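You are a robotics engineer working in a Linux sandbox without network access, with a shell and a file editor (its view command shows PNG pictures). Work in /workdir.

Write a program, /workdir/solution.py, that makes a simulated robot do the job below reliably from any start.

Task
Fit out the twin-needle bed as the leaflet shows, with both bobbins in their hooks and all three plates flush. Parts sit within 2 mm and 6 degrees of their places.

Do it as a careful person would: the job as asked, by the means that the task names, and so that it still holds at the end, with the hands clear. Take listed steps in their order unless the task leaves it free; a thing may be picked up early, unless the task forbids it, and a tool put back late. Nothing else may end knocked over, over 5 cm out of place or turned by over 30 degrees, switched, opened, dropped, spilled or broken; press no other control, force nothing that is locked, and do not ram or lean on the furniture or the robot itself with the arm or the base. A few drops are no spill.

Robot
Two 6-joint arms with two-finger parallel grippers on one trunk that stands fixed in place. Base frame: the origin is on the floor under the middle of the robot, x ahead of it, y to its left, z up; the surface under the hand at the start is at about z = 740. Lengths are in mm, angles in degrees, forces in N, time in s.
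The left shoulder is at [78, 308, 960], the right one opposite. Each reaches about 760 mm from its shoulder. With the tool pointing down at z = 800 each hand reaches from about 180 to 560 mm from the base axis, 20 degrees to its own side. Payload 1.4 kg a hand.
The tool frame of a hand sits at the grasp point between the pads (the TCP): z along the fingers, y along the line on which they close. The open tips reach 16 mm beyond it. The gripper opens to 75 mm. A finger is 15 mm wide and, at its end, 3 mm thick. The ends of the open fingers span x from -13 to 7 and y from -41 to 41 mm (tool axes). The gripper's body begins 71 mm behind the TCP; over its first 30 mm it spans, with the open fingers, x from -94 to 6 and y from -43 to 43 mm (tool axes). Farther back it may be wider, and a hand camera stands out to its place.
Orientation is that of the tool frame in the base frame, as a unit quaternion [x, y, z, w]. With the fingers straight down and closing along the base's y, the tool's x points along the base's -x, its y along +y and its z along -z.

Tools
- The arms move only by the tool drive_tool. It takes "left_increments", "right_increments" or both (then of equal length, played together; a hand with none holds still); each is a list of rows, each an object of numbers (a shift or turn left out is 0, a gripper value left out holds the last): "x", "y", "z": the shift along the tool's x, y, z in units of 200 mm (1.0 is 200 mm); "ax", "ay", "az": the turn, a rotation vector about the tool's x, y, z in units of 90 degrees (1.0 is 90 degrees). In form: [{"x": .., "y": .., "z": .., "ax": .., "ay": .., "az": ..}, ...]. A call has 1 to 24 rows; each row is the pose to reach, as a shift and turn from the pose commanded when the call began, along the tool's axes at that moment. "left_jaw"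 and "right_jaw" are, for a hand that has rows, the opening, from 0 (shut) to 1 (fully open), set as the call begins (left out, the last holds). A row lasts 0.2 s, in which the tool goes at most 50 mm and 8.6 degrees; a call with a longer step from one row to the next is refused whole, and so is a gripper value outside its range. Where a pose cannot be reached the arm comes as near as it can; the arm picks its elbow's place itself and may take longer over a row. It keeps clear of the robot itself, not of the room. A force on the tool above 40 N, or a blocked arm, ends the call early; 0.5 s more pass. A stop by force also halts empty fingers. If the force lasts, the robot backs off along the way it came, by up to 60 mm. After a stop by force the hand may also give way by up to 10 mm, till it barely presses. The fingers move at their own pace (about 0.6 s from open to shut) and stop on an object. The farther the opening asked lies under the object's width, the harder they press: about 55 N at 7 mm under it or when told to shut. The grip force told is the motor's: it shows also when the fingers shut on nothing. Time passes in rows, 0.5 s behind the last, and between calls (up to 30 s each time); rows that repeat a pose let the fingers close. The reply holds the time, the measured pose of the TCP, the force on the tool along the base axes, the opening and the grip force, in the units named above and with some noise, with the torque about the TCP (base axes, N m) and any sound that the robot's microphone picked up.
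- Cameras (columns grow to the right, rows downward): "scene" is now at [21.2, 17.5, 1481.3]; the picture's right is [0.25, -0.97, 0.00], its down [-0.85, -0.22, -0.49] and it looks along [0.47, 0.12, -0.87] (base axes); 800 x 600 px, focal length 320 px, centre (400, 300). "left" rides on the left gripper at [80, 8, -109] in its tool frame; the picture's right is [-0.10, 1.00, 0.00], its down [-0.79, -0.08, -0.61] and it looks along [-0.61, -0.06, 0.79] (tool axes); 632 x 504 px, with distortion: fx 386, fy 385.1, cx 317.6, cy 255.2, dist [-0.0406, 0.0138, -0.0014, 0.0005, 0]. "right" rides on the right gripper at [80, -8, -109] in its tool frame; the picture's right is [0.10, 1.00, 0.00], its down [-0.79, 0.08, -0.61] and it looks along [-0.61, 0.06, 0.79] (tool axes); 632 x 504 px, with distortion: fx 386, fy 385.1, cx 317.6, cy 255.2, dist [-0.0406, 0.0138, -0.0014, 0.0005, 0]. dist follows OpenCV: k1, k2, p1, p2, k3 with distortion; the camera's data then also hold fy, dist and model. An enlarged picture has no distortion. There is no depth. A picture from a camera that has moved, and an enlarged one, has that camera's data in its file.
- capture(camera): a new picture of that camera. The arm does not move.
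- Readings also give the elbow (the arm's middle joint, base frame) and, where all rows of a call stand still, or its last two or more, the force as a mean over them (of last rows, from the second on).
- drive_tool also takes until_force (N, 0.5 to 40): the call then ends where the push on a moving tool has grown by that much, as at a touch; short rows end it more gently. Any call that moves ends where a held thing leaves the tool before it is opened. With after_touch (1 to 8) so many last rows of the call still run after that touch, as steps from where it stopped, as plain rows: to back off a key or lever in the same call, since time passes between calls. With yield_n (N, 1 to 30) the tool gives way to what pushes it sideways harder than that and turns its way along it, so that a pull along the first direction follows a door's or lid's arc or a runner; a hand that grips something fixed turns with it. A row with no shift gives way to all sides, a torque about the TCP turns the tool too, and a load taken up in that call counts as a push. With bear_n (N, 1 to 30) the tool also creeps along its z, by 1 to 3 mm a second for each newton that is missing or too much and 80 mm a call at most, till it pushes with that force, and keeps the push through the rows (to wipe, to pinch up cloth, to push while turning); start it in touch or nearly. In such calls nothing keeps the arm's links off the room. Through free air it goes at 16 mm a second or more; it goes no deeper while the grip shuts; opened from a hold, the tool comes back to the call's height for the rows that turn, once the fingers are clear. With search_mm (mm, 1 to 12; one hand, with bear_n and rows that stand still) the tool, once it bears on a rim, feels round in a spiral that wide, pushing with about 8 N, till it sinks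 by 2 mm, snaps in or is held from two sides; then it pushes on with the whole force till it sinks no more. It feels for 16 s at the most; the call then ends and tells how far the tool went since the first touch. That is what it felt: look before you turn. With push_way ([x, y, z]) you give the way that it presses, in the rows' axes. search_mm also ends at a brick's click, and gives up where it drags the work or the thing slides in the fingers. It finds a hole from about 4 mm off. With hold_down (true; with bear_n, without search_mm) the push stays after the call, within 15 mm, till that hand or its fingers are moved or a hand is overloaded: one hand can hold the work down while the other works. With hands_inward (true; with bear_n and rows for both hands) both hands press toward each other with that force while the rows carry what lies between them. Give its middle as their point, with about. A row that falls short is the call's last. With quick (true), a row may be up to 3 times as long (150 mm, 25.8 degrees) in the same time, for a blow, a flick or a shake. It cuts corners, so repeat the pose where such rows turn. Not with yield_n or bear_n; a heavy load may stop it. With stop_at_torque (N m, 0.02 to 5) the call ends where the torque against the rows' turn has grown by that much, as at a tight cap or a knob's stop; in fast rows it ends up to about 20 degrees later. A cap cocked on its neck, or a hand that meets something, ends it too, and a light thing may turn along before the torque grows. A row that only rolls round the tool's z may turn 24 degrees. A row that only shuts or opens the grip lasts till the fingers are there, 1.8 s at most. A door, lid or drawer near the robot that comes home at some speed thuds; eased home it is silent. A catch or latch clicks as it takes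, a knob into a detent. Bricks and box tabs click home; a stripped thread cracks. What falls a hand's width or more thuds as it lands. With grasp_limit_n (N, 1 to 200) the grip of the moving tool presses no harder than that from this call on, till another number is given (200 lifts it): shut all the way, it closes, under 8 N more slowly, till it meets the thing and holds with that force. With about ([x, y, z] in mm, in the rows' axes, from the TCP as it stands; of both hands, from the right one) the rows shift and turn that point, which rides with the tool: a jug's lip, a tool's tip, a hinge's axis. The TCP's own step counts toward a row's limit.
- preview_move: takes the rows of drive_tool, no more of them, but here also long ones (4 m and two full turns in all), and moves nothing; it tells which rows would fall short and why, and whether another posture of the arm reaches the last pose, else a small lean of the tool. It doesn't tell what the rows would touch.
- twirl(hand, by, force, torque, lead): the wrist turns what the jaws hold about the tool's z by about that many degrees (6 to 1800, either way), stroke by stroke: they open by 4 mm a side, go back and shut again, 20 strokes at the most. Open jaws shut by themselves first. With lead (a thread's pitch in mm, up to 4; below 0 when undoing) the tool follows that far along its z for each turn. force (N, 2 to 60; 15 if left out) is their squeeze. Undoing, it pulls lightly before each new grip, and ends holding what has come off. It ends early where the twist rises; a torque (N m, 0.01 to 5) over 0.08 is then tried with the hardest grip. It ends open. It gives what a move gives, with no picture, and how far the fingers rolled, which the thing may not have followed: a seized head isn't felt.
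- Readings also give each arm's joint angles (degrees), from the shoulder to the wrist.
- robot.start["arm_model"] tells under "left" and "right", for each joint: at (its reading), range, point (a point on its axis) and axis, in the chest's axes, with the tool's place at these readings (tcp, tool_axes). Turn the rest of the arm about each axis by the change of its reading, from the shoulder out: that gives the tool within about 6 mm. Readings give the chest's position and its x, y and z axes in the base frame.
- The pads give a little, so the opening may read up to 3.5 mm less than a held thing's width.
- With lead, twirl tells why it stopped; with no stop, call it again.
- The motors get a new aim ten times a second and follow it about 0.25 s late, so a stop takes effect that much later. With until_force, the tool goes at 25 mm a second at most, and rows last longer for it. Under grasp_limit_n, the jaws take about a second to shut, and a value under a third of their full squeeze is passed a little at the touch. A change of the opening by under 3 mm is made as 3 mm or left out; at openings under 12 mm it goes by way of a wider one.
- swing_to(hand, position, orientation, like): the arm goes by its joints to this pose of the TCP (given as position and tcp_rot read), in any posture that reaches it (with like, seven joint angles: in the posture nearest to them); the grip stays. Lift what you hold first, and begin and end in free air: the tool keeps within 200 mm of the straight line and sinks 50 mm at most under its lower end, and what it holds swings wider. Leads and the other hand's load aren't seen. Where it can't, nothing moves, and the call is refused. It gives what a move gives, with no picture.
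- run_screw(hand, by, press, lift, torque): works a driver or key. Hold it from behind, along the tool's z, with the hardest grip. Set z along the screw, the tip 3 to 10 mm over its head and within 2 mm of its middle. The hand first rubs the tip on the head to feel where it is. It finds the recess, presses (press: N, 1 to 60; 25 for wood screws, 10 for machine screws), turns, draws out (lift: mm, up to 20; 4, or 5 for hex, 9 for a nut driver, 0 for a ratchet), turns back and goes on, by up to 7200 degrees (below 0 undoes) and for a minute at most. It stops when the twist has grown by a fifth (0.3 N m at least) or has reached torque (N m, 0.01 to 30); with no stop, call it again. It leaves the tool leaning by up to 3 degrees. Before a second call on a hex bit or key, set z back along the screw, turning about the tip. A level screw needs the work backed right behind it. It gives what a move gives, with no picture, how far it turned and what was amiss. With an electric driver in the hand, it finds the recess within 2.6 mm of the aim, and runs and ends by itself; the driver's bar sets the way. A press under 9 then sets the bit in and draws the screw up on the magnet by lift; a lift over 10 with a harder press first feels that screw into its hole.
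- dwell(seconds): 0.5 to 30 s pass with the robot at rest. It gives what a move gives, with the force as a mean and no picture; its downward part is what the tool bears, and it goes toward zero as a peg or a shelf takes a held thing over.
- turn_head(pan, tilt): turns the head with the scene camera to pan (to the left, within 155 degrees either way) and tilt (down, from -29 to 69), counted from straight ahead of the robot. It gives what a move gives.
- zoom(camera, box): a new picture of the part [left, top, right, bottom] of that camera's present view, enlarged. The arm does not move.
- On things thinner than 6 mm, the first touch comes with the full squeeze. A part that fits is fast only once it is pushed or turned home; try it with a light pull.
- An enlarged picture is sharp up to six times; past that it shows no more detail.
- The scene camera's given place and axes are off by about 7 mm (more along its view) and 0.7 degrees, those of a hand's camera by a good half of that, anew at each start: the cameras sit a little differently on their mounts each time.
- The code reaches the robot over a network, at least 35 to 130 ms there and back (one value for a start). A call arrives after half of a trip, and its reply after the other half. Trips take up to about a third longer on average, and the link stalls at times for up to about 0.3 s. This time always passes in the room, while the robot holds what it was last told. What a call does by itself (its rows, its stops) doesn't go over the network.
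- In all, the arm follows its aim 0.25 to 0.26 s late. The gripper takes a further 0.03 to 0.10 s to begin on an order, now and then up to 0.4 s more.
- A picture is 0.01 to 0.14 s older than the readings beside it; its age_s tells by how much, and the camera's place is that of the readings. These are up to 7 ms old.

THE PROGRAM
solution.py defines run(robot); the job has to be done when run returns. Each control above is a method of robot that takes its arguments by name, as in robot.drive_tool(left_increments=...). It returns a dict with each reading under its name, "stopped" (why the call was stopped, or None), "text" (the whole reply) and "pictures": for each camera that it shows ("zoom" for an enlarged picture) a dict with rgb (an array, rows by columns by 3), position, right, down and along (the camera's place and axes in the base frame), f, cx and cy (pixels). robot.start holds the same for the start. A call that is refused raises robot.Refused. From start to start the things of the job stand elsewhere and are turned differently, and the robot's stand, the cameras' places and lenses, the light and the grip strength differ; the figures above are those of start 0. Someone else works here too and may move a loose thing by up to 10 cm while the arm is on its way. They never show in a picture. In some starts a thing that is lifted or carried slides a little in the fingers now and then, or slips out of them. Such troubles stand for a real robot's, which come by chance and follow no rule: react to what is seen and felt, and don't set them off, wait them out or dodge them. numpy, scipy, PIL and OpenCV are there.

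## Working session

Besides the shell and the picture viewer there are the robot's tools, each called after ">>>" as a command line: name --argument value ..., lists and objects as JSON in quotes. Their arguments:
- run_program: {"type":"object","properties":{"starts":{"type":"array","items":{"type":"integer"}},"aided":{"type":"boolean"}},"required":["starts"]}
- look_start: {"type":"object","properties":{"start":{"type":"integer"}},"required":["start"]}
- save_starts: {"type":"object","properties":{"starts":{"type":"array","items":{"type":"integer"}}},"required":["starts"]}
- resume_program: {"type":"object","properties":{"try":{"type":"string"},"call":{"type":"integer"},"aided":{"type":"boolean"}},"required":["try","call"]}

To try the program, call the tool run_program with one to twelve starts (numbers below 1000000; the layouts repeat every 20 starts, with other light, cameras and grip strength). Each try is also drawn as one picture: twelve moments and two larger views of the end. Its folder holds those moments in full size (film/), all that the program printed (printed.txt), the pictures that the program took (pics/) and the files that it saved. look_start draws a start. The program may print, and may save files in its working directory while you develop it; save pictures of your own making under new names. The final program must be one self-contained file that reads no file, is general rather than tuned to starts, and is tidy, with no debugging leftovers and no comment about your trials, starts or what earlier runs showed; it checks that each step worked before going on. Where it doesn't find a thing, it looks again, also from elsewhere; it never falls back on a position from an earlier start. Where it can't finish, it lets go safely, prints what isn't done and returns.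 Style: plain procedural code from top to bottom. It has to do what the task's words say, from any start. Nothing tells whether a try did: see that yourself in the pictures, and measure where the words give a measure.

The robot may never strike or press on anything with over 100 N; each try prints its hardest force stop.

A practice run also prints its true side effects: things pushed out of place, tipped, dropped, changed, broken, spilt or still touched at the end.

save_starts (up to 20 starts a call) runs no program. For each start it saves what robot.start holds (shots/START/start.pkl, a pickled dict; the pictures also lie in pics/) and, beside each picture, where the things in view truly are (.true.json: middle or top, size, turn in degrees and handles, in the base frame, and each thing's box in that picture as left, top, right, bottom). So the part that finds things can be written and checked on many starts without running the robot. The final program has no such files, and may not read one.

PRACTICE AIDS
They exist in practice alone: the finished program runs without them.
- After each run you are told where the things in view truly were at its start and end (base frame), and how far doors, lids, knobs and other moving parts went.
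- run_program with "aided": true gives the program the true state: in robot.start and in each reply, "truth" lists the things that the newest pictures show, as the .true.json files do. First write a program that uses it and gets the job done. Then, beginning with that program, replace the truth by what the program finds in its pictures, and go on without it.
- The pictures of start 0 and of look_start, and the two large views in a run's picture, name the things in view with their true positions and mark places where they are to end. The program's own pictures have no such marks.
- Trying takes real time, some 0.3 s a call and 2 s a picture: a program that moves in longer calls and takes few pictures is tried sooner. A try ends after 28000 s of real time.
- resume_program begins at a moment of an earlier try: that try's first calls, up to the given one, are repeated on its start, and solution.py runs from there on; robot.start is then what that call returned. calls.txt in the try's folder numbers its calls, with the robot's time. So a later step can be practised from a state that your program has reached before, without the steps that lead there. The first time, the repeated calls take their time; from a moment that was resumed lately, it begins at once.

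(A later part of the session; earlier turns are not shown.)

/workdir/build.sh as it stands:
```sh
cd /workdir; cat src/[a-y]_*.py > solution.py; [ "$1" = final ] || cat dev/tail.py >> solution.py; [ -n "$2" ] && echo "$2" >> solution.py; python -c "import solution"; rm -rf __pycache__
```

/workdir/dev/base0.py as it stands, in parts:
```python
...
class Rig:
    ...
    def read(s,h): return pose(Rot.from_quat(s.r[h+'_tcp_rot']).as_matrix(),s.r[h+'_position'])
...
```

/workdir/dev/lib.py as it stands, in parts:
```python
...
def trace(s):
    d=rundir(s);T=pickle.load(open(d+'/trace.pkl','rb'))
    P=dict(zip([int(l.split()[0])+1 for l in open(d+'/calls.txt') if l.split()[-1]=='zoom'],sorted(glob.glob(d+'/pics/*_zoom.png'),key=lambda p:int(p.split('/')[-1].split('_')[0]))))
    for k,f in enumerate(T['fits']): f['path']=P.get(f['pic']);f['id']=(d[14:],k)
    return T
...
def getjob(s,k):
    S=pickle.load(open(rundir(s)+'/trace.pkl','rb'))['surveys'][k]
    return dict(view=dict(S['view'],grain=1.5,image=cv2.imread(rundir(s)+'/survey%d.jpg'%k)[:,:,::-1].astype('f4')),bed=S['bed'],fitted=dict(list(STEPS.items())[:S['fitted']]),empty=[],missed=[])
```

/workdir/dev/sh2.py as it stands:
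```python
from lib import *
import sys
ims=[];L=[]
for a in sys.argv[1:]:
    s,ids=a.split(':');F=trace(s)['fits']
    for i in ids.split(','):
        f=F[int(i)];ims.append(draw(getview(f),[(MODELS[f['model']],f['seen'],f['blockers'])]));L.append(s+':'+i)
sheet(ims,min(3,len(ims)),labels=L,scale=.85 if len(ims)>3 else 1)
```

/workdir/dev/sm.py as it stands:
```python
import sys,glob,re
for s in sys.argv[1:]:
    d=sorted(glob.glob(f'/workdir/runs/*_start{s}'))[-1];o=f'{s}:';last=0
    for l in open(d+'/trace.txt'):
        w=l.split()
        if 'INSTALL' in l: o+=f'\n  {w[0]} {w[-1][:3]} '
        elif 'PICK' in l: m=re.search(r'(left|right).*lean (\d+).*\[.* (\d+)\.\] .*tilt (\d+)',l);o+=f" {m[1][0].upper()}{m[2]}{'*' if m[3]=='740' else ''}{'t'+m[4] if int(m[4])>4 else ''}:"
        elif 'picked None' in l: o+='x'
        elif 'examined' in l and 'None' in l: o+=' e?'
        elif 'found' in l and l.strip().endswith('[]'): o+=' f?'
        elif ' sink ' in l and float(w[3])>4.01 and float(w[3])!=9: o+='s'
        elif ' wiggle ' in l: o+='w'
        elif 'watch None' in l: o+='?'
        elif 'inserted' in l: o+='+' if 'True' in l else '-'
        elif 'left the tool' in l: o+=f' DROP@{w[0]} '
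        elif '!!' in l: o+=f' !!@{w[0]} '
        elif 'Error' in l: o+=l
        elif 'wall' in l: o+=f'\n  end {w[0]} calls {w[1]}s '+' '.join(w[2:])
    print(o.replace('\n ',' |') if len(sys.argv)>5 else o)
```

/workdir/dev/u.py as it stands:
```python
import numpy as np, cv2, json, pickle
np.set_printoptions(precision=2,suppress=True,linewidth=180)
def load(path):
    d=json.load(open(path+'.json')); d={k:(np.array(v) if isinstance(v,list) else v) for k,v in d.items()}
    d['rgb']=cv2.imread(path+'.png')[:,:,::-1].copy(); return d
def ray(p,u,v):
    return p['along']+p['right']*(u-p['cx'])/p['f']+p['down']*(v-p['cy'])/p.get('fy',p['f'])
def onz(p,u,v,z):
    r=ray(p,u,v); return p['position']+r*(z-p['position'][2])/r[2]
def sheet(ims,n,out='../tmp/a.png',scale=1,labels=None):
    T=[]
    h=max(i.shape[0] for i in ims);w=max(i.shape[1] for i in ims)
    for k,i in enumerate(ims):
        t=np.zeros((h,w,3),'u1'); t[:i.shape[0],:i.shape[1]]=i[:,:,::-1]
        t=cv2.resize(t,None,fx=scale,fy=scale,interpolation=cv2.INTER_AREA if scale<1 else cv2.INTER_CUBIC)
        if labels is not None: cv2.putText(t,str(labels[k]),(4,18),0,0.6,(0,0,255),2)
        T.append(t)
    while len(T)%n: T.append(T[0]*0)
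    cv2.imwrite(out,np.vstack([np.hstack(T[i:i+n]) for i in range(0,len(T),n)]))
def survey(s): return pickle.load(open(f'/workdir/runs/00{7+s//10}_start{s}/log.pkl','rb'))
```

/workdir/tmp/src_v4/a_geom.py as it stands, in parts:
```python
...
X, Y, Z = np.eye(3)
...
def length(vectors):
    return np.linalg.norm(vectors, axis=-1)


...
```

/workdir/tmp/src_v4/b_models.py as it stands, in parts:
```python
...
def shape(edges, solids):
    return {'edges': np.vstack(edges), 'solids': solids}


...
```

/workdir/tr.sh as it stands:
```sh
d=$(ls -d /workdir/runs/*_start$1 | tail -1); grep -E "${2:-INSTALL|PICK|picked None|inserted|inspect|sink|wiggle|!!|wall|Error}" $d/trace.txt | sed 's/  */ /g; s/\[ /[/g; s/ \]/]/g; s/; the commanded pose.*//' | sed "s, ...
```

View /workdir/tmp/a.png

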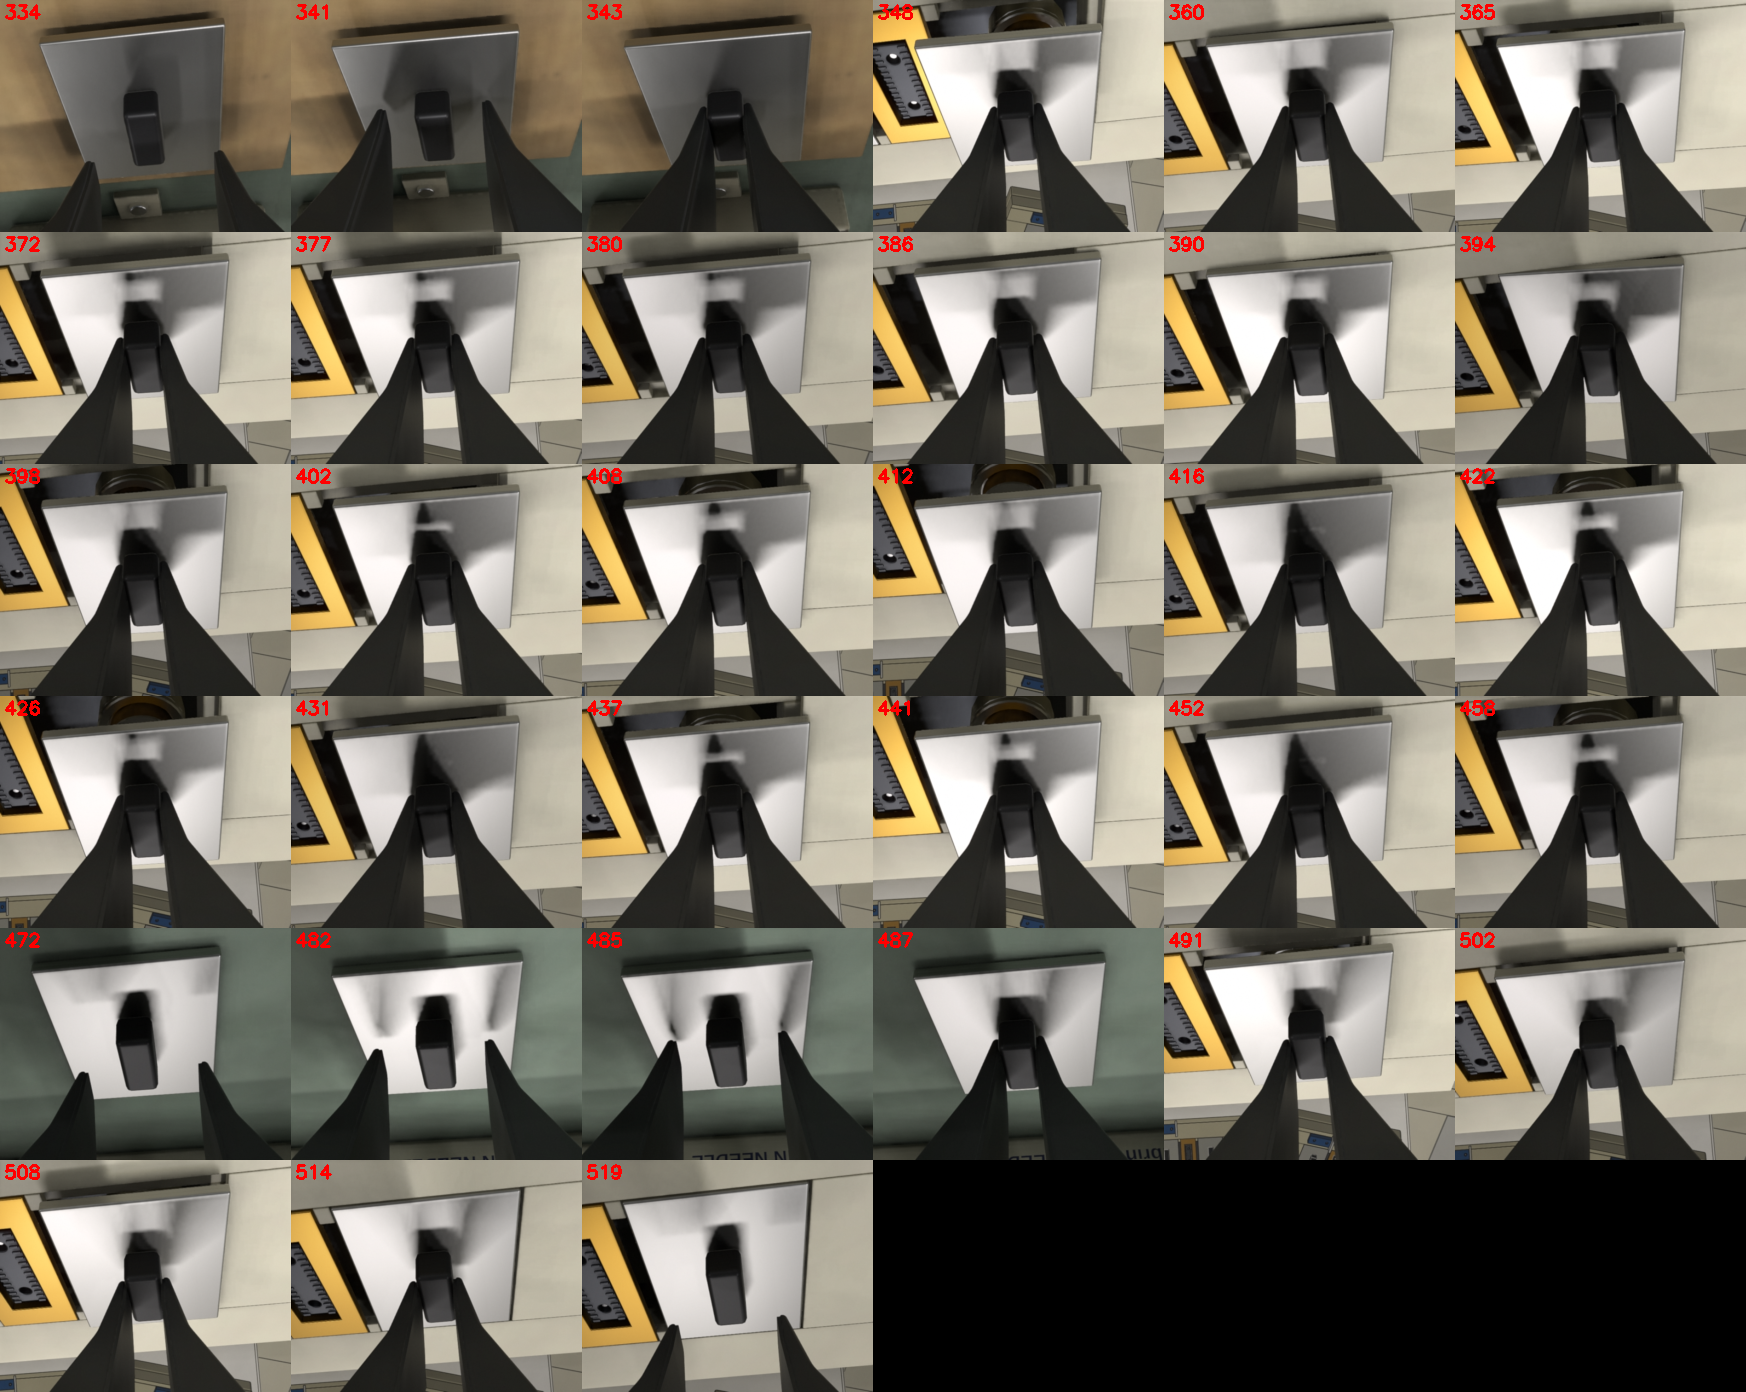

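```bash
cd /workdir && cp solution.py tmp/final_v4.py && sh build.sh dev "CAP = 1200"
```

```text
(no output)
```

>>> run_program --starts '[61,56,58,60]'

```text
start 61: the program ran to its end; ended at 725 s after 503 calls; force stops 0; side effects: none; picture: runs/025_start61/film.png
truly, at the start (base frame, mm): topstitch bobbin middle [497.0, -155.0, 762.0], turned -104.0 degrees; hook cover middle [465.0, 282.0, 765.0], turned -1.0 degrees; topstitch bobbin middle [555.0, -170.0, 762.0], turned -104.0 degrees; hook cover middle [565.0, 280.0, 765.0], turned -1.0 degrees; twin feed dog middle [439.0, -140.0, 762.0], turned -14.0 degrees; brass throat plate middle [375.0, 284.0, 759.0], turned -1.0 degrees; edge guide middle [376.0, -124.0, 758.0], turned -104.0 degrees; bobbin board middle [463.0, -146.0, 750.0], turned -104.0 degrees; plate board middle [475.0, 282.0, 748.0], turned -91.0 degrees
truly, at the end (base frame, mm): hook cover middle [550.0, 9.0, 804.0], turned -90.0 degrees; hook cover middle [550.0, 111.0, 804.0], turned 90.0 degrees; twin feed dog middle [550.0, 60.0, 794.0], turned 90.0 degrees; brass throat plate middle [550.0, 60.0, 798.0], turned -90.0 degrees; edge guide middle [491.0, 11.0, 809.0], turned -90.0 degrees; plate board middle [475.0, 282.0, 748.0], turned -91.0 degrees; tension disc middle [550.0, -565.0, 759.0], turned -90.0 degrees; bobbin board middle [463.0, -147.0, 750.0], turned -104.0 degrees; tension disc middle [610.0, -565.0, 759.0], turned -90.0 degrees; disc board middle [610.0, -625.0, 750.0], turned -90.0 degrees; felt washer middle [670.0, -565.0, 759.0], turned -90.0 degrees
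truly, parts that move: blue kit box lid flap turns from 90 (shut) to 0 (open) degrees: 0 at the start, 0 to 0 on the way, 0 at the end
The bed is fitted out.

start 56: the program ran to its end; ended at 1048 s after 602 calls; force stops 1, the hardest at 42 N; side effects: none; picture: runs/025_start56/film.png
truly, at the start (base frame, mm): topstitch bobbin middle [512.0, -153.0, 762.0], turned -90.0 degrees; hook cover middle [352.0, 339.0, 765.0], turned -6.0 degrees; topstitch bobbin middle [572.0, -154.0, 762.0], turned -90.0 degrees; hook cover middle [451.0, 328.0, 765.0], turned -6.0 degrees; twin feed dog middle [452.0, -153.0, 762.0], turned 0.0 degrees; brass throat plate middle [262.0, 348.0, 759.0], turned -6.0 degrees; edge guide middle [387.0, -152.0, 758.0], turned -90.0 degrees; bobbin board middle [477.0, -153.0, 750.0], turned -90.0 degrees; plate board middle [362.0, 338.0, 748.0], turned -96.0 degrees; tension disc middle [550.0, -515.0, 759.0], turned -90.0 degrees
truly, at the end (base frame, mm): topstitch bobbin middle [550.0, 162.0, 787.0], turned -23.0 degrees; hook cover middle [402.0, 76.0, 748.0], turned -124.0 degrees; topstitch bobbin middle [550.0, 58.0, 787.0], turned -70.0 degrees; hook cover middle [451.0, 328.0, 765.0], turned -6.0 degrees; twin feed dog middle [550.0, 110.0, 794.0], turned 90.0 degrees; brass throat plate middle [550.0, 110.0, 798.0], turned -90.0 degrees; edge guide middle [387.0, -152.0, 758.0], turned -90.0 degrees; plate board middle [362.0, 338.0, 748.0], turned -96.0 degrees; tension disc middle [550.0, -515.0, 759.0], turned -90.0 degrees; tension disc middle [610.0, -515.0, 759.0], turned -90.0 degrees; bobbin board middle [477.0, -153.0, 750.0], turned -90.0 degrees; disc board middle [610.0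, -575.0, 750.0], turned -90.0 degrees
truly, parts that move: blue kit box lid flap turns from 90 (shut) to 0 (open) degrees: 0 at the start, 0 to 0 on the way, 0 at the end
Not fitted: right hook cover, left hook cover, edge guide

start 58: the program ran to its end; ended at 717 s after 494 calls; force stops 0; side effects: none; picture: runs/025_start58/film.png
truly, at the start (base frame, mm): topstitch bobbin middle [423.0, -68.0, 762.0], turned -113.0 degrees; hook cover middle [423.0, 412.0, 765.0], turned 4.0 degrees; topstitch bobbin middle [479.0, -91.0, 762.0], turned -113.0 degrees; hook cover middle [523.0, 419.0, 765.0], turned 4.0 degrees; twin feed dog middle [368.0, -45.0, 762.0], turned -23.0 degrees; brass throat plate middle [333.0, 406.0, 759.0], turned 4.0 degrees; edge guide middle [308.0, -19.0, 758.0], turned -113.0 degrees; plate board middle [433.0, 412.0, 748.0], turned -86.0 degrees; tension disc middle [550.0, -465.0, 759.0], turned -90.0 degrees; tension disc middle [610.0, -465.0, 759.0], turned -90.0 degrees
truly, at the end (base frame, mm): hook cover middle [550.0, 109.0, 804.0], turned -90.0 degrees; hook cover middle [550.0, 210.0, 804.0], turned -90.0 degrees; twin feed dog middle [550.0, 160.0, 794.0], turned 90.0 degrees; brass throat plate middle [550.0, 160.0, 798.0], turned -90.0 degrees; edge guide middle [491.0, 110.0, 809.0], turned -90.0 degrees; plate board middle [433.0, 412.0, 748.0], turned -86.0 degrees; tension disc middle [550.0, -465.0, 759.0], turned -90.0 degrees; tension disc middle [610.0, -465.0, 759.0], turned -90.0 degrees; disc board middle [610.0, -525.0, 750.0], turned -90.0 degrees; felt washer middle [670.0, -465.0, 759.0], turned -90.0 degrees
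truly, parts that move: blue kit box lid flap turns from 90 (shut) to 0 (open) degrees: 0 at the start, 0 to 0 on the way, 0 at the end
The bed is fitted out.

start 60: the program ran to its end; ended at 628 s after 447 calls; force stops 0; side effects: none; picture: runs/025_start60/film.png
truly, at the start (base frame, mm): topstitch bobbin middle [446.0, -135.0, 762.0], turned -98.0 degrees; hook cover middle [406.0, 342.0, 765.0], turned 3.0 degrees; topstitch bobbin middle [506.0, -142.0, 762.0], turned -98.0 degrees; hook cover middle [506.0, 347.0, 765.0], turned 3.0 degrees; twin feed dog middle [387.0, -127.0, 762.0], turned -8.0 degrees; brass throat plate middle [316.0, 338.0, 759.0], turned 3.0 degrees; edge guide middle [322.0, -117.0, 758.0], turned -98.0 degrees; bobbin board middle [411.0, -130.0, 750.0], turned -98.0 degrees; plate board middle [416.0, 343.0, 748.0], turned -87.0 degrees; tension disc middle [550.0, -515.0, 759.0], turned -90.0 degrees
truly, at the end (base frame, mm): hook cover middle [550.0, 160.0, 804.0], turned -90.0 degrees; hook cover middle [550.0, 59.0, 804.0], turned -90.0 degrees; twin feed dog middle [550.0, 110.0, 794.0], turned 90.0 degrees; brass throat plate middle [550.0, 110.0, 798.0], turned -90.0 degrees; edge guide middle [491.0, 60.0, 809.0], turned -90.0 degrees; plate board middle [416.0, 343.0, 748.0], turned -87.0 degrees; tension disc middle [550.0, -515.0, 759.0], turned -90.0 degrees; tension disc middle [610.0, -515.0, 759.0], turned -90.0 degrees; bobbin board middle [411.0, -130.0, 750.0], turned -98.0 degrees; disc board middle [610.0, -575.0, 750.0], turned -90.0 degrees; felt washer middle [670.0, -515.0, 759.0], turned -90.0 degrees
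truly, parts that move: blue kit box lid flap turns from 90 (shut) to 0 (open) degrees: 0 at the start, 0 to 0 on the way, 0 at the end
The bed is fitted out.
```

```bash
cd /workdir && python dev/sm.py 61 56 58 60; cat tt.sh; grep -n "INSTALL\|STOPPED\|PICK\|inserted\|examined\|picked" runs/025_start56/trace.txt | sed -n 22,80p | cut -c1-170
```

```text
61:
  23 bob  R14*: L22:s+
  83 bob  R30:s+
  124 dog  R14*: DROP@146  L26:swws+
  220 pla  L26:sw+
  284 cov  L30:sw+
  347 cov  L18: DROP@371 - L22t9:sw+
  441 gui  L26:s+
  end 503 calls 724s wall 1021 cpu 91
56:
  23 bob  R14*: L18:s+
  90 bob  R34:s+
  125 dog  R14*: DROP@150  L22:s+
  197 pla  L18:sw+
  261 cov  L26: !!@285  DROP@339 ?- e? L106*t101:x e? e? !!@446  e? L106*t101:x e? L106*t100:x e? L106*t97:x e? e? e?
  end 602 calls 1048s wall 1459 cpu 344
58:
  23 bob  L18:s+
  59 bob  L30:s+
  96 dog  L18:s+
  134 pla  L14:sww+
  202 cov  L22:sw- L22:sw+
  341 cov  L14:sw+
  414 gui  L14: DROP@439 - L14:sw+
  end 494 calls 716s wall 1038 cpu 88
60:
  23 bob  L34:s+
  79 bob  R14*: L30:s+
  144 dog  L30:sw+
  201 pla  L22:sw+
  282 cov  L30:sw+
  326 cov  L22:sw+
  370 gui  L22:s+
  end 447 calls 627s wall 886 cpu 62
sh /workdir/tr.sh $1 "${4:-#.*(plate|cover|guide|dog|bobbin)|watch|sink|wiggle|jaws| out |miss}" | awk -v a=$2 -v b=$3 '$1>=a&&$1<=b' | cut -d" " -f2,4- | sed 's/pic [0-9]* sup //; s/loc //; s/throat //; s/hook //; s/edge //'
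223: 172   263   picked [ 0.15 -0.13  0.49 -0.19 -0.11 -0.65]
251: 190   288   inserted True
267: 197   298   examined left ([547.0, 104.0, 787.0], 1, 1)
270: 197   298 INSTALL throat plate
277: 208   313   examined left ([258.0, 353.0, 755.0], 84, 0)
278: 208   313   PICK throat plate left cost 15 lean 18 w 34 [258. 353. 755.] 84 [545. 104. 796.] 0 tilt 0 0
307: 229   341   picked [ 3.   -0.24  6.96 -1.91 -0.25 -0.94]
350: 257   380   inserted True
360: 261   386 INSTALL hook cover
367: 272   399   examined left ([350.0, 344.0, 756.0], 84, 0)
368: 272   399   PICK hook cover left cost 26 lean 26 w 12 [350. 344. 756.] 84 [545.  53. 796.] 0 tilt 0 0
382: 280   410   picked [ 0.36  0.1   0.53 -0.27  0.56 -0.05]
391: 285   426 !! STOPPED drive_tool stopped in row 21 (left hand): the force on the tool passed its limit at 42 N (the readings are from after the stop); the commanded p
460: 339   497 !! STOPPED drive_tool stopped in row 3 (left hand): the held thing left the tool; the commanded pose is now the measured one
463: 340   498   inserted False
470: 351   521   examined left ([201.0, 333.0, 755.0], 80, 139)
473: 353   530   examined left None
480: 364   551   examined left ([181.0, 258.0, 764.0], -88, 101)
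483: 366   560   examined left ([176.0, 255.0, 782.0], -88, 101)
484: 366   560   PICK hook cover left cost 385 lean 106 w 26 [176. 255. 782.] -88 [370.  20. 740.] -90 tilt 101 96
532: 408   619   picked None
539: 419   640   examined left None
546: 430   670   examined left ([171.0, 373.0, 752.0], -90, 83)
549: 432   681   examined left None
556: 443   710   examined left ([200.0, 202.0, 755.0], -178, 141)
558: 446   726 !! STOPPED drive_tool stopped in row 24 (right hand): the arm was blocked (arm near the robot's body); the commanded pose is now the measured one
561: 448   727   examined right None
568: 459   751   examined left ([182.0, 279.0, 762.0], -86, 101)
571: 461   760   examined left ([176.0, 274.0, 784.0], -86, 101)
572: 461   760   PICK hook cover left cost 394 lean 106 w 26 [176. 274. 784.] -86 [370.  20. 740.] -90 tilt 101 96
575: 463   765   picked None
582: 474   791   examined left ([173.0, 373.0, 767.0], 89, 96)
585: 476   800   examined left None
592: 487   825   examined left ([178.0, 295.0, 757.0], 90, 96)
595: 489   832   examined left ([174.0, 318.0, 765.0], -92, 100)
596: 489   832   PICK hook cover left cost 391 lean 106 w 26 [174. 318. 765.] -92 [370.  20. 740.] -90 tilt 100 96
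599: 491   836   picked None
606: 502   854   examined left None
613: 513   886   examined left ([178.0, 292.0, 756.0], -91, 96)
616: 515   894   examined left ([171.0, 292.0, 775.0], -90, 97)
617: 515   894   PICK hook cover left cost 390 lean 106 w 26 [171. 292. 775.] -90 [370.  20. 740.] -90 tilt 97 96
665: 557   932   picked None
672: 568   952   examined left None
679: 580   985   examined left ([149.0, 396.0, 749.0], -88, 172)
682: 583   996   examined left None
689: 594  1023   examined left ([224.0, 278.0, 752.0], 1, 158)
693: 599  1040   examined right None
```

```bash
cd /workdir && sed -n 382,473p runs/025_start56/trace.txt | grep -v pulse | cut -c1-175; cd dev; python sh2.py 025_start56:$(grep -E "^ *(28[5-9]|29[0-9]|3[0-3][0-9]) " ../runs/025_start56/trace.txt | grep -o "#[0-9]*" | tr -d '#' | head -9 | paste -sd,)
```

```text
 280   410   picked [ 0.36  0.1   0.53 -0.27  0.56 -0.05]
 282   419       travel left [536.18  53.17 842.81] off [-87.11   2.41 -14.21   3.4   18.27  -2.37] w 11.5
 283   419       #88 loc hook cover pic 284 sup 0.28 [-0.68  0.54 -8.9   0.89 -3.46  2.39]
 283   419       #89 loc hook cover pic 284 sup 0.58 [  1.15  -0.24  -4.46  -2.68 -18.65   0.39]
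 284   419       #90 loc bed pic 285 sup 0.88 [ 3.21  5.22 -1.56  0.23  0.46  0.36]
 284   419       #91 loc bed pic 285 sup 0.88 [ 0.01  0.02 -0.01 -0.   -0.    0.  ]
 284   419       anchor [-7.41 -0.92 -0.91] [-0.38  3.03 -2.86]
 284   419     watch [-97.26  -1.24   4.22   0.81  -0.89  -2.18]
 284   419     miss 18.9 [94.51  2.13  3.38 -0.02  2.78  2.2 ]
 285   426 !! STOPPED drive_tool stopped in row 21 (left hand): the force on the tool passed its limit at 42 N (the readings are from after the stop); the commanded pose is no
 286   427       travel left [542.23  52.57 836.72] off [-79.77 -13.91 -13.13  -1.87   9.05  -2.62] w 11.5
 287   430     sink -9.8 -> [ 3.   -2.11  8.   -0.74 -0.99  0.01]
 296   441       #92 loc hook cover pic 297 sup 0.27 [ 1.69 -0.65  0.96 -1.47  0.2  -0.55]
 296   441       #93 loc hook cover pic 297 sup 0.52 [-10.67   0.66   5.1    1.18  -9.3    1.92]
 297   441       #94 fit bed pic 298 sup 0.58 [ 1.32 -1.52  0.06  0.74 -0.01 -0.99]
 297   441       anchor [-7.53 -0.49 -0.06] [-1.02  2.63 -1.89]
 297   441     watch [-93.37 -19.16   3.81  -1.41   1.01  -0.81]
 297   441     miss 91.4 [91.44 19.53  3.59  2.17  0.89  0.78]
 298   443     sink -4.6 -> [ 0.38 -0.75  2.08 -0.13 -0.13 -0.03]
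 307   455       #95 loc hook cover pic 308 sup 0.57 [-5.02  0.17 -0.49 -0.3  -0.34  0.85]
 308   455       #96 fit bed pic 309 sup 0.50 [-0.82  1.83  0.38 -0.32 -0.05 -0.62]
 308   455       #97 loc bed pic 309 sup 0.79 [-2.22 -8.76  1.63  0.13  0.72 -0.28]
 308   455       #98 loc bed pic 309 sup 0.82 [-0.02 -0.01 -0.    0.01  0.04  0.01]
 308   455       anchor [-5.29  7.96 -2.57] [-0.72  1.91 -1.61]
 308   455     watch [-96.5   -8.85   2.08  -2.11   0.34  -0.07]
 308   455     miss 94.0 [94.01  9.53  5.32  2.86  1.57  0.03]
 309   458     sink -6.3 -> [-2.17 -0.6   2.92 -0.28  0.42 -0.  ]
 318   469       #99 loc hook cover pic 319 sup 0.56 [-0.33  0.4   1.27  1.38 -0.84  0.96]
 319   469       #100 fit bed pic 320 sup 0.86 [-0.24  0.82 -0.64 -0.09  0.16  0.  ]
 319   469       anchor [-5.12  7.1  -2.25] [-0.56  1.82 -1.61]
 319   469     watch [-95.07 -11.89   2.04  -1.44  -0.69   0.14]
 319   469     miss 92.6 [92.57 12.58  5.36  2.18  2.59 -0.16]
 320   472     sink -6.4 -> [-4.51  2.5   1.08  0.57  0.81  0.11]
 329   483       #101 loc hook cover pic 330 sup 0.61 [-2.14  0.41  1.13 -1.15 -1.44 -1.17]
 330   483       #102 fit bed pic 331 sup 0.86 [ 0.44  0.28  0.64 -0.07 -0.29  0.14]
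 330   483       anchor [-5.6   6.99 -2.55] [-0.65  2.1  -1.75]
 330   483     watch [-101.19   -5.64    4.28   -1.76   -1.02   -2.28]
 330   483     miss 99.4 [99.39  5.92  3.12  2.55  2.91  2.26]
 331   486     sink -4.1 -> [-1.92  0.93  0.65  0.11  0.23 -0.04]
 339   497 !! STOPPED drive_tool stopped in row 3 (left hand): the held thing left the tool; the commanded pose is now the measured one
 340   498     watch None
 340   498   inserted False
 341   502       travel left [310. 430. 960.] off [-0.38  1.65  6.05  0.82 -0.74  0.36] w 0.0
 349   503  survey 7
 349   503  found hook cover [([178.0, 344.0, 749.0], 79, 29), ([380.0, 91.0, 756.0], 61, 123)]
 350   521       travel left [177.33 353.65 841.33] off [-1.07  1.54 -0.39  0.38  1.24 -0.06] w 74.9
 351   521       #103 loc hook cover pic 352 sup 0.12 [16.1   1.55 15.    3.05 -4.36 -5.58]
 351   521       #104 tum hook cover pic 352 sup 0.44 [ 24.23 -12.9    1.03 104.56  94.97  21.55]
 351   521   examined left ([201.0, 333.0, 755.0], 80, 139)
 352   530       travel left [216.46 331.2  799.55] off [-1.93 -2.18  0.   -1.19  0.88  0.17] w 74.9
 353   530       #105 loc hook cover pic 354 sup 0.19 [-28.82  19.86 -18.89   4.55   8.95   2.47]
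 353   530   examined left None
```

View /workdir/tmp/a.png

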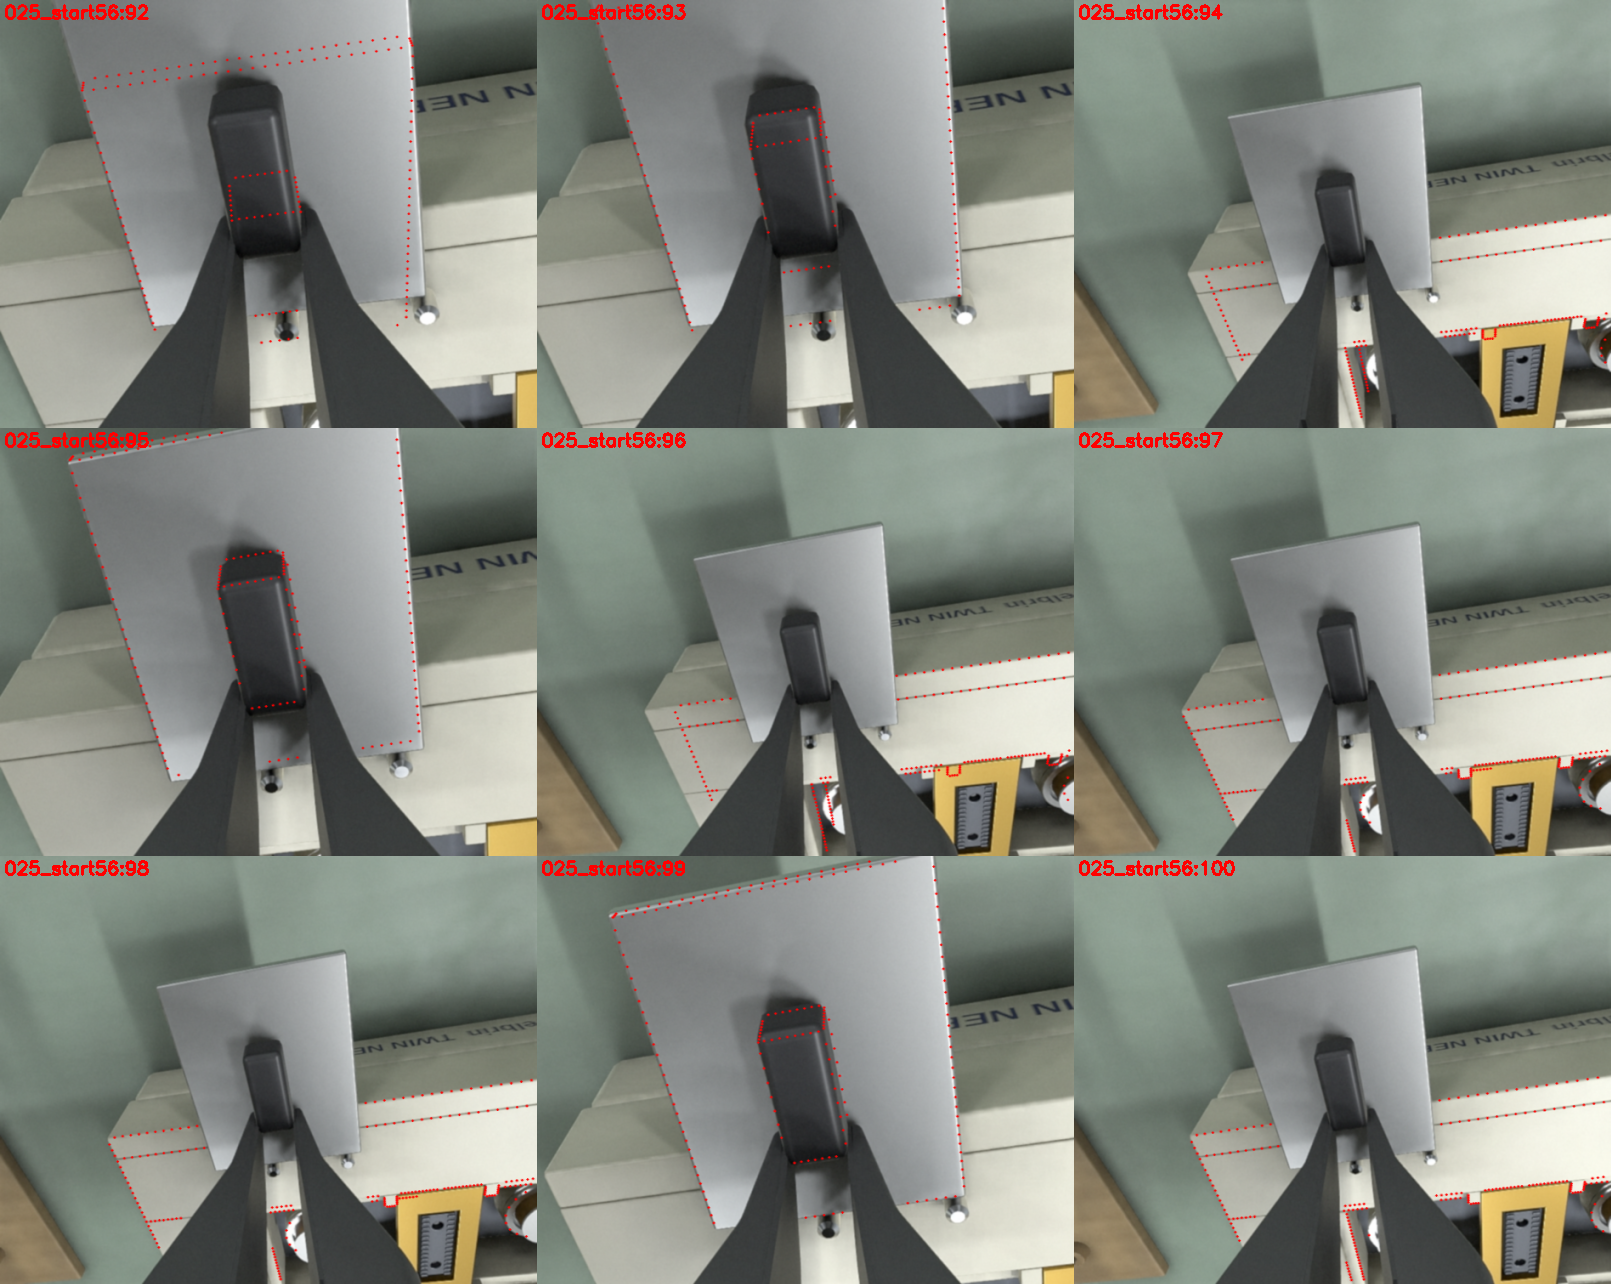

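```bash
cd /workdir/dev && cat > t33.py <<'EOF'
from lib import *
a=getjob('025_start56',6);b=getjob('025_start56',7);c=getjob('025_start56',12)
view,before=b['view'],a['view']
change = np.log((view['image'] + 25) / (before['image'] + 25))
changed = length(cv2.GaussianBlur(change - np.median(change, (0, 1)), (0, 0), 1.5)) > 0.25
changed = cv2.dilate(cv2.erode(changed.astype(np.uint8), np.ones((6, 6))), np.ones((15, 15)))
sheet([before['image'].astype('u1'),view['image'].astype('u1')],1,scale=.6)
A=cv2.imread('../tmp/a.png');m=cv2.resize(changed,None,fx=.6,fy=.6);cs,_=cv2.findContours(m,cv2.RETR_LIST,cv2.CHAIN_APPROX_NONE);cv2.drawContours(A,cs,-1,(0,0,255),1,offset=(0,m.shape[0]));cv2.imwrite('../tmp/a.png',A)
EOF
python t33.py; cat > t34.py <<'EOF'
import glob,re,numpy as np
np.set_printoptions(precision=1,suppress=True,linewidth=200)
num=lambda s:np.array(s.split(),float)
n=0;Z=[]
for d in sorted(glob.glob('../runs/01[4-9]_*/trace.txt')+glob.glob('../runs/02*/trace.txt')):
    L=open(d).read().split('\n')
    for i,l in enumerate(L):
        if ' picked [' in l and 'travel' in L[i+1] and ' loc ' in L[i+2] and 'bed' not in L[i+2]:
            j=i+3 if ' loc ' in L[i+3] and 'bed' not in L[i+3] else i+2
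            e=num(re.findall(r'\[(.*?)\]',L[j])[-1]);o=num(re.findall(r'\[(.*?)\]',L[i+1])[-1]);n+=1
            w=[x for x in L[j:j+7] if 'watch [' in x]
            if w: Z.append((L[j].split(' loc ')[1].split(' pic')[0],num(re.findall(r'\[(.*?)\]',w[0])[0])[2]))
            if abs(e[:3]).max()>2 or abs(e[3:]).max()>3 or abs(o[:3]).max()>12: print(d[8:19],l.split()[0],L[j].split(' loc ')[1].split(' pic')[0],e,'off',o)
print(n)
for k in set(z[0] for z in Z): print(k,np.percentile([z[1] for z in Z if z[0]==k],[0,5,50,95]))
EOF
python t34.py
```

```text
014_start20 48 bobbin [ 0.5 -0.  -0.  -0.1 -3.6 -0. ] off [-2.3 -0.5 -1.6  0.5  0.2  0.1]
014_start20 125 bobbin [-3.1  2.1  2.   0.6  0.9  0. ] off [-1.9  0.5 -2.   0.3  0.4 -0. ]
014_start20 1041 hook cover [ -2.1  -0.3  -9.6  -2.4 -17.8   3. ] off [-82.   -0.1  -6.2   3.   17.3  -2.4]
014_start32 71 bobbin [-3.6  0.2  1.5 -0.   0.9  0. ] off [-2.2 -2.3  2.3  0.  -0.3 -0. ]
014_start32 715 hook cover [-1.9 -0.1  1.  -0.1  0.4 -0.1] off [ -6.2  -2.8 -13.8  -0.3   2.3  -0.3]
015_start22 134 bobbin [-3.3  2.4  1.3  0.5  0.7  0. ] off [ 0.3 -0.1  1.8 -0.2 -0.2 -0.1]
015_start23 67 bobbin [-2.6  0.2  1.3  0.   0.7 -0. ] off [-0.6 -1.1  1.6 -0.  -0.1  0.1]
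017_start25 71 bobbin [-3.7  1.4  3.   0.4  2.   0. ] off [-0.6 -1.7  0.3  0.1 -0.3  0.1]
018_start29 311 hook cover [-0.8 -0.  -5.1  0.3  2.   0.2] off [-4.5  3.1 -3.9  0.3  1.   0.4]
018_start30 68 bobbin [-3.4  0.1  1.2 -0.1  0.6  0. ] off [-0.7 -0.3 -0.2  0.2  0.1  0.1]
018_start30 226 feed dog [-2.1  0.5  0.7 -0.   0.1 -0.1] off [-2.3 -1.1 -1.9  0.1  0.3  0.1]
018_start30 389 hook cover [ 0.4 -0.8  2.8 -0.3 -0.2 -0.1] off [-4.8  0.8 -2.3  0.3  0.9  0.2]
019_start35 197 throat plate [-2.2  0.1  1.6 -0.2  1.   0.2] off [-2.4 -0.6 -1.4 -0.   0.3  0.1]
019_start36 196 feed dog [-2.1 -0.3  1.6  0.   0.9 -0.1] off [-1.1 -3.3 -0.3  0.3 -0.1 -0. ]
019_start36 281 throat plate [-0.4  0.2 -1.2  0.5  5.5 -0.4] off [-1.3 -1.2 -1.9  0.2  0.2  0. ]
019_start36 336 hook cover [ 0.6 -0.1 -3.2  0.1  2.3  0. ] off [-4.   0.5 -4.4  0.5  0.7  0.2]
019_start37 91 bobbin [-2.5  0.7  2.6  0.3  1.4  0. ] off [ 0.3 -0.3  1.4  0.  -0.4  0. ]
019_start42 145 bobbin [-6.5  4.3  2.6  0.4  1.3 -0. ] off [-2.  -2.   1.2 -0.  -0.  -0.2]
019_start52 64 bobbin [-6.3  0.1  2.8 -0.3  1.2  0. ] off [-1.1 -1.6  2.1  0.1 -0.1 -0.1]
019_start52 287 hook cover [-2.3 -0.2 -1.9  0.1  4.9  0.4] off [-4.3 -0.  -5.4 -0.5  1.1  0. ]
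019_start52 369 hook cover [-1.5  0.3 -3.8 -0.4  2.1  0.1] off [-5.5  0.3 -4.7  0.5  1.1 -0.2]
021_start51 288 hook cover [-0.5  0.2 -6.8  0.1  3.  -0.1] off [-3.  -0.4 -3.7 -0.2  0.6 -0.1]
022_start44 345 hook cover [-1.5 -0.3 -4.  -0.4  3.  -0.4] off [-1.4  2.  -5.9  0.2  0.7  0.2]
023_start68 177 throat plate [ 0.8  0.6 -2.8  1.   1.9  0.8] off [-1.8 -0.3 -1.3  0.5  0.3  0.1]
025_start56 280 hook cover [  1.1  -0.2  -4.5  -2.7 -18.6   0.4] off [-87.1   2.4 -14.2   3.4  18.3  -2.4]
025_start58 220 hook cover [-0.1 -0.1 -5.4 -2.8 -5.7  1.9] off [-85.8   1.2  -5.9   2.   18.6  -1.1]
025_start58 302 hook cover [-2.1  0.4  1.2  1.1  0.5 -0.1] off [-4.5 -0.7 -5.2  0.3  0.8 -0.2]
025_start58 369 hook cover [-1.3 -0.1 -3.3 -0.5  0.4  0. ] off [-3.5  0.8 -4.5  0.1  0.6  0.1]
025_start61 172 feed dog [-2.1  0.2  1.4 -0.5  1.1 -0.2] off [-0.2 -0.3  0.9  0.2 -0.2 -0.1]
025_start61 400 hook cover [-0.5 -0.  -3.4 -0.8  1.9 -0.3] off [-0.6  1.4 -2.4  0.4  0.4  0.5]
303
throat plate [15.9 18.  21.9 25. ]
bobbin [33.3 35.6 38.3 42.5]
feed dog [17.3 25.6 29.1 33.6]
edge guide [14.6 15.8 18.9 22.6]
hook cover [ 2.2 12.2 18.1 22.1]
```

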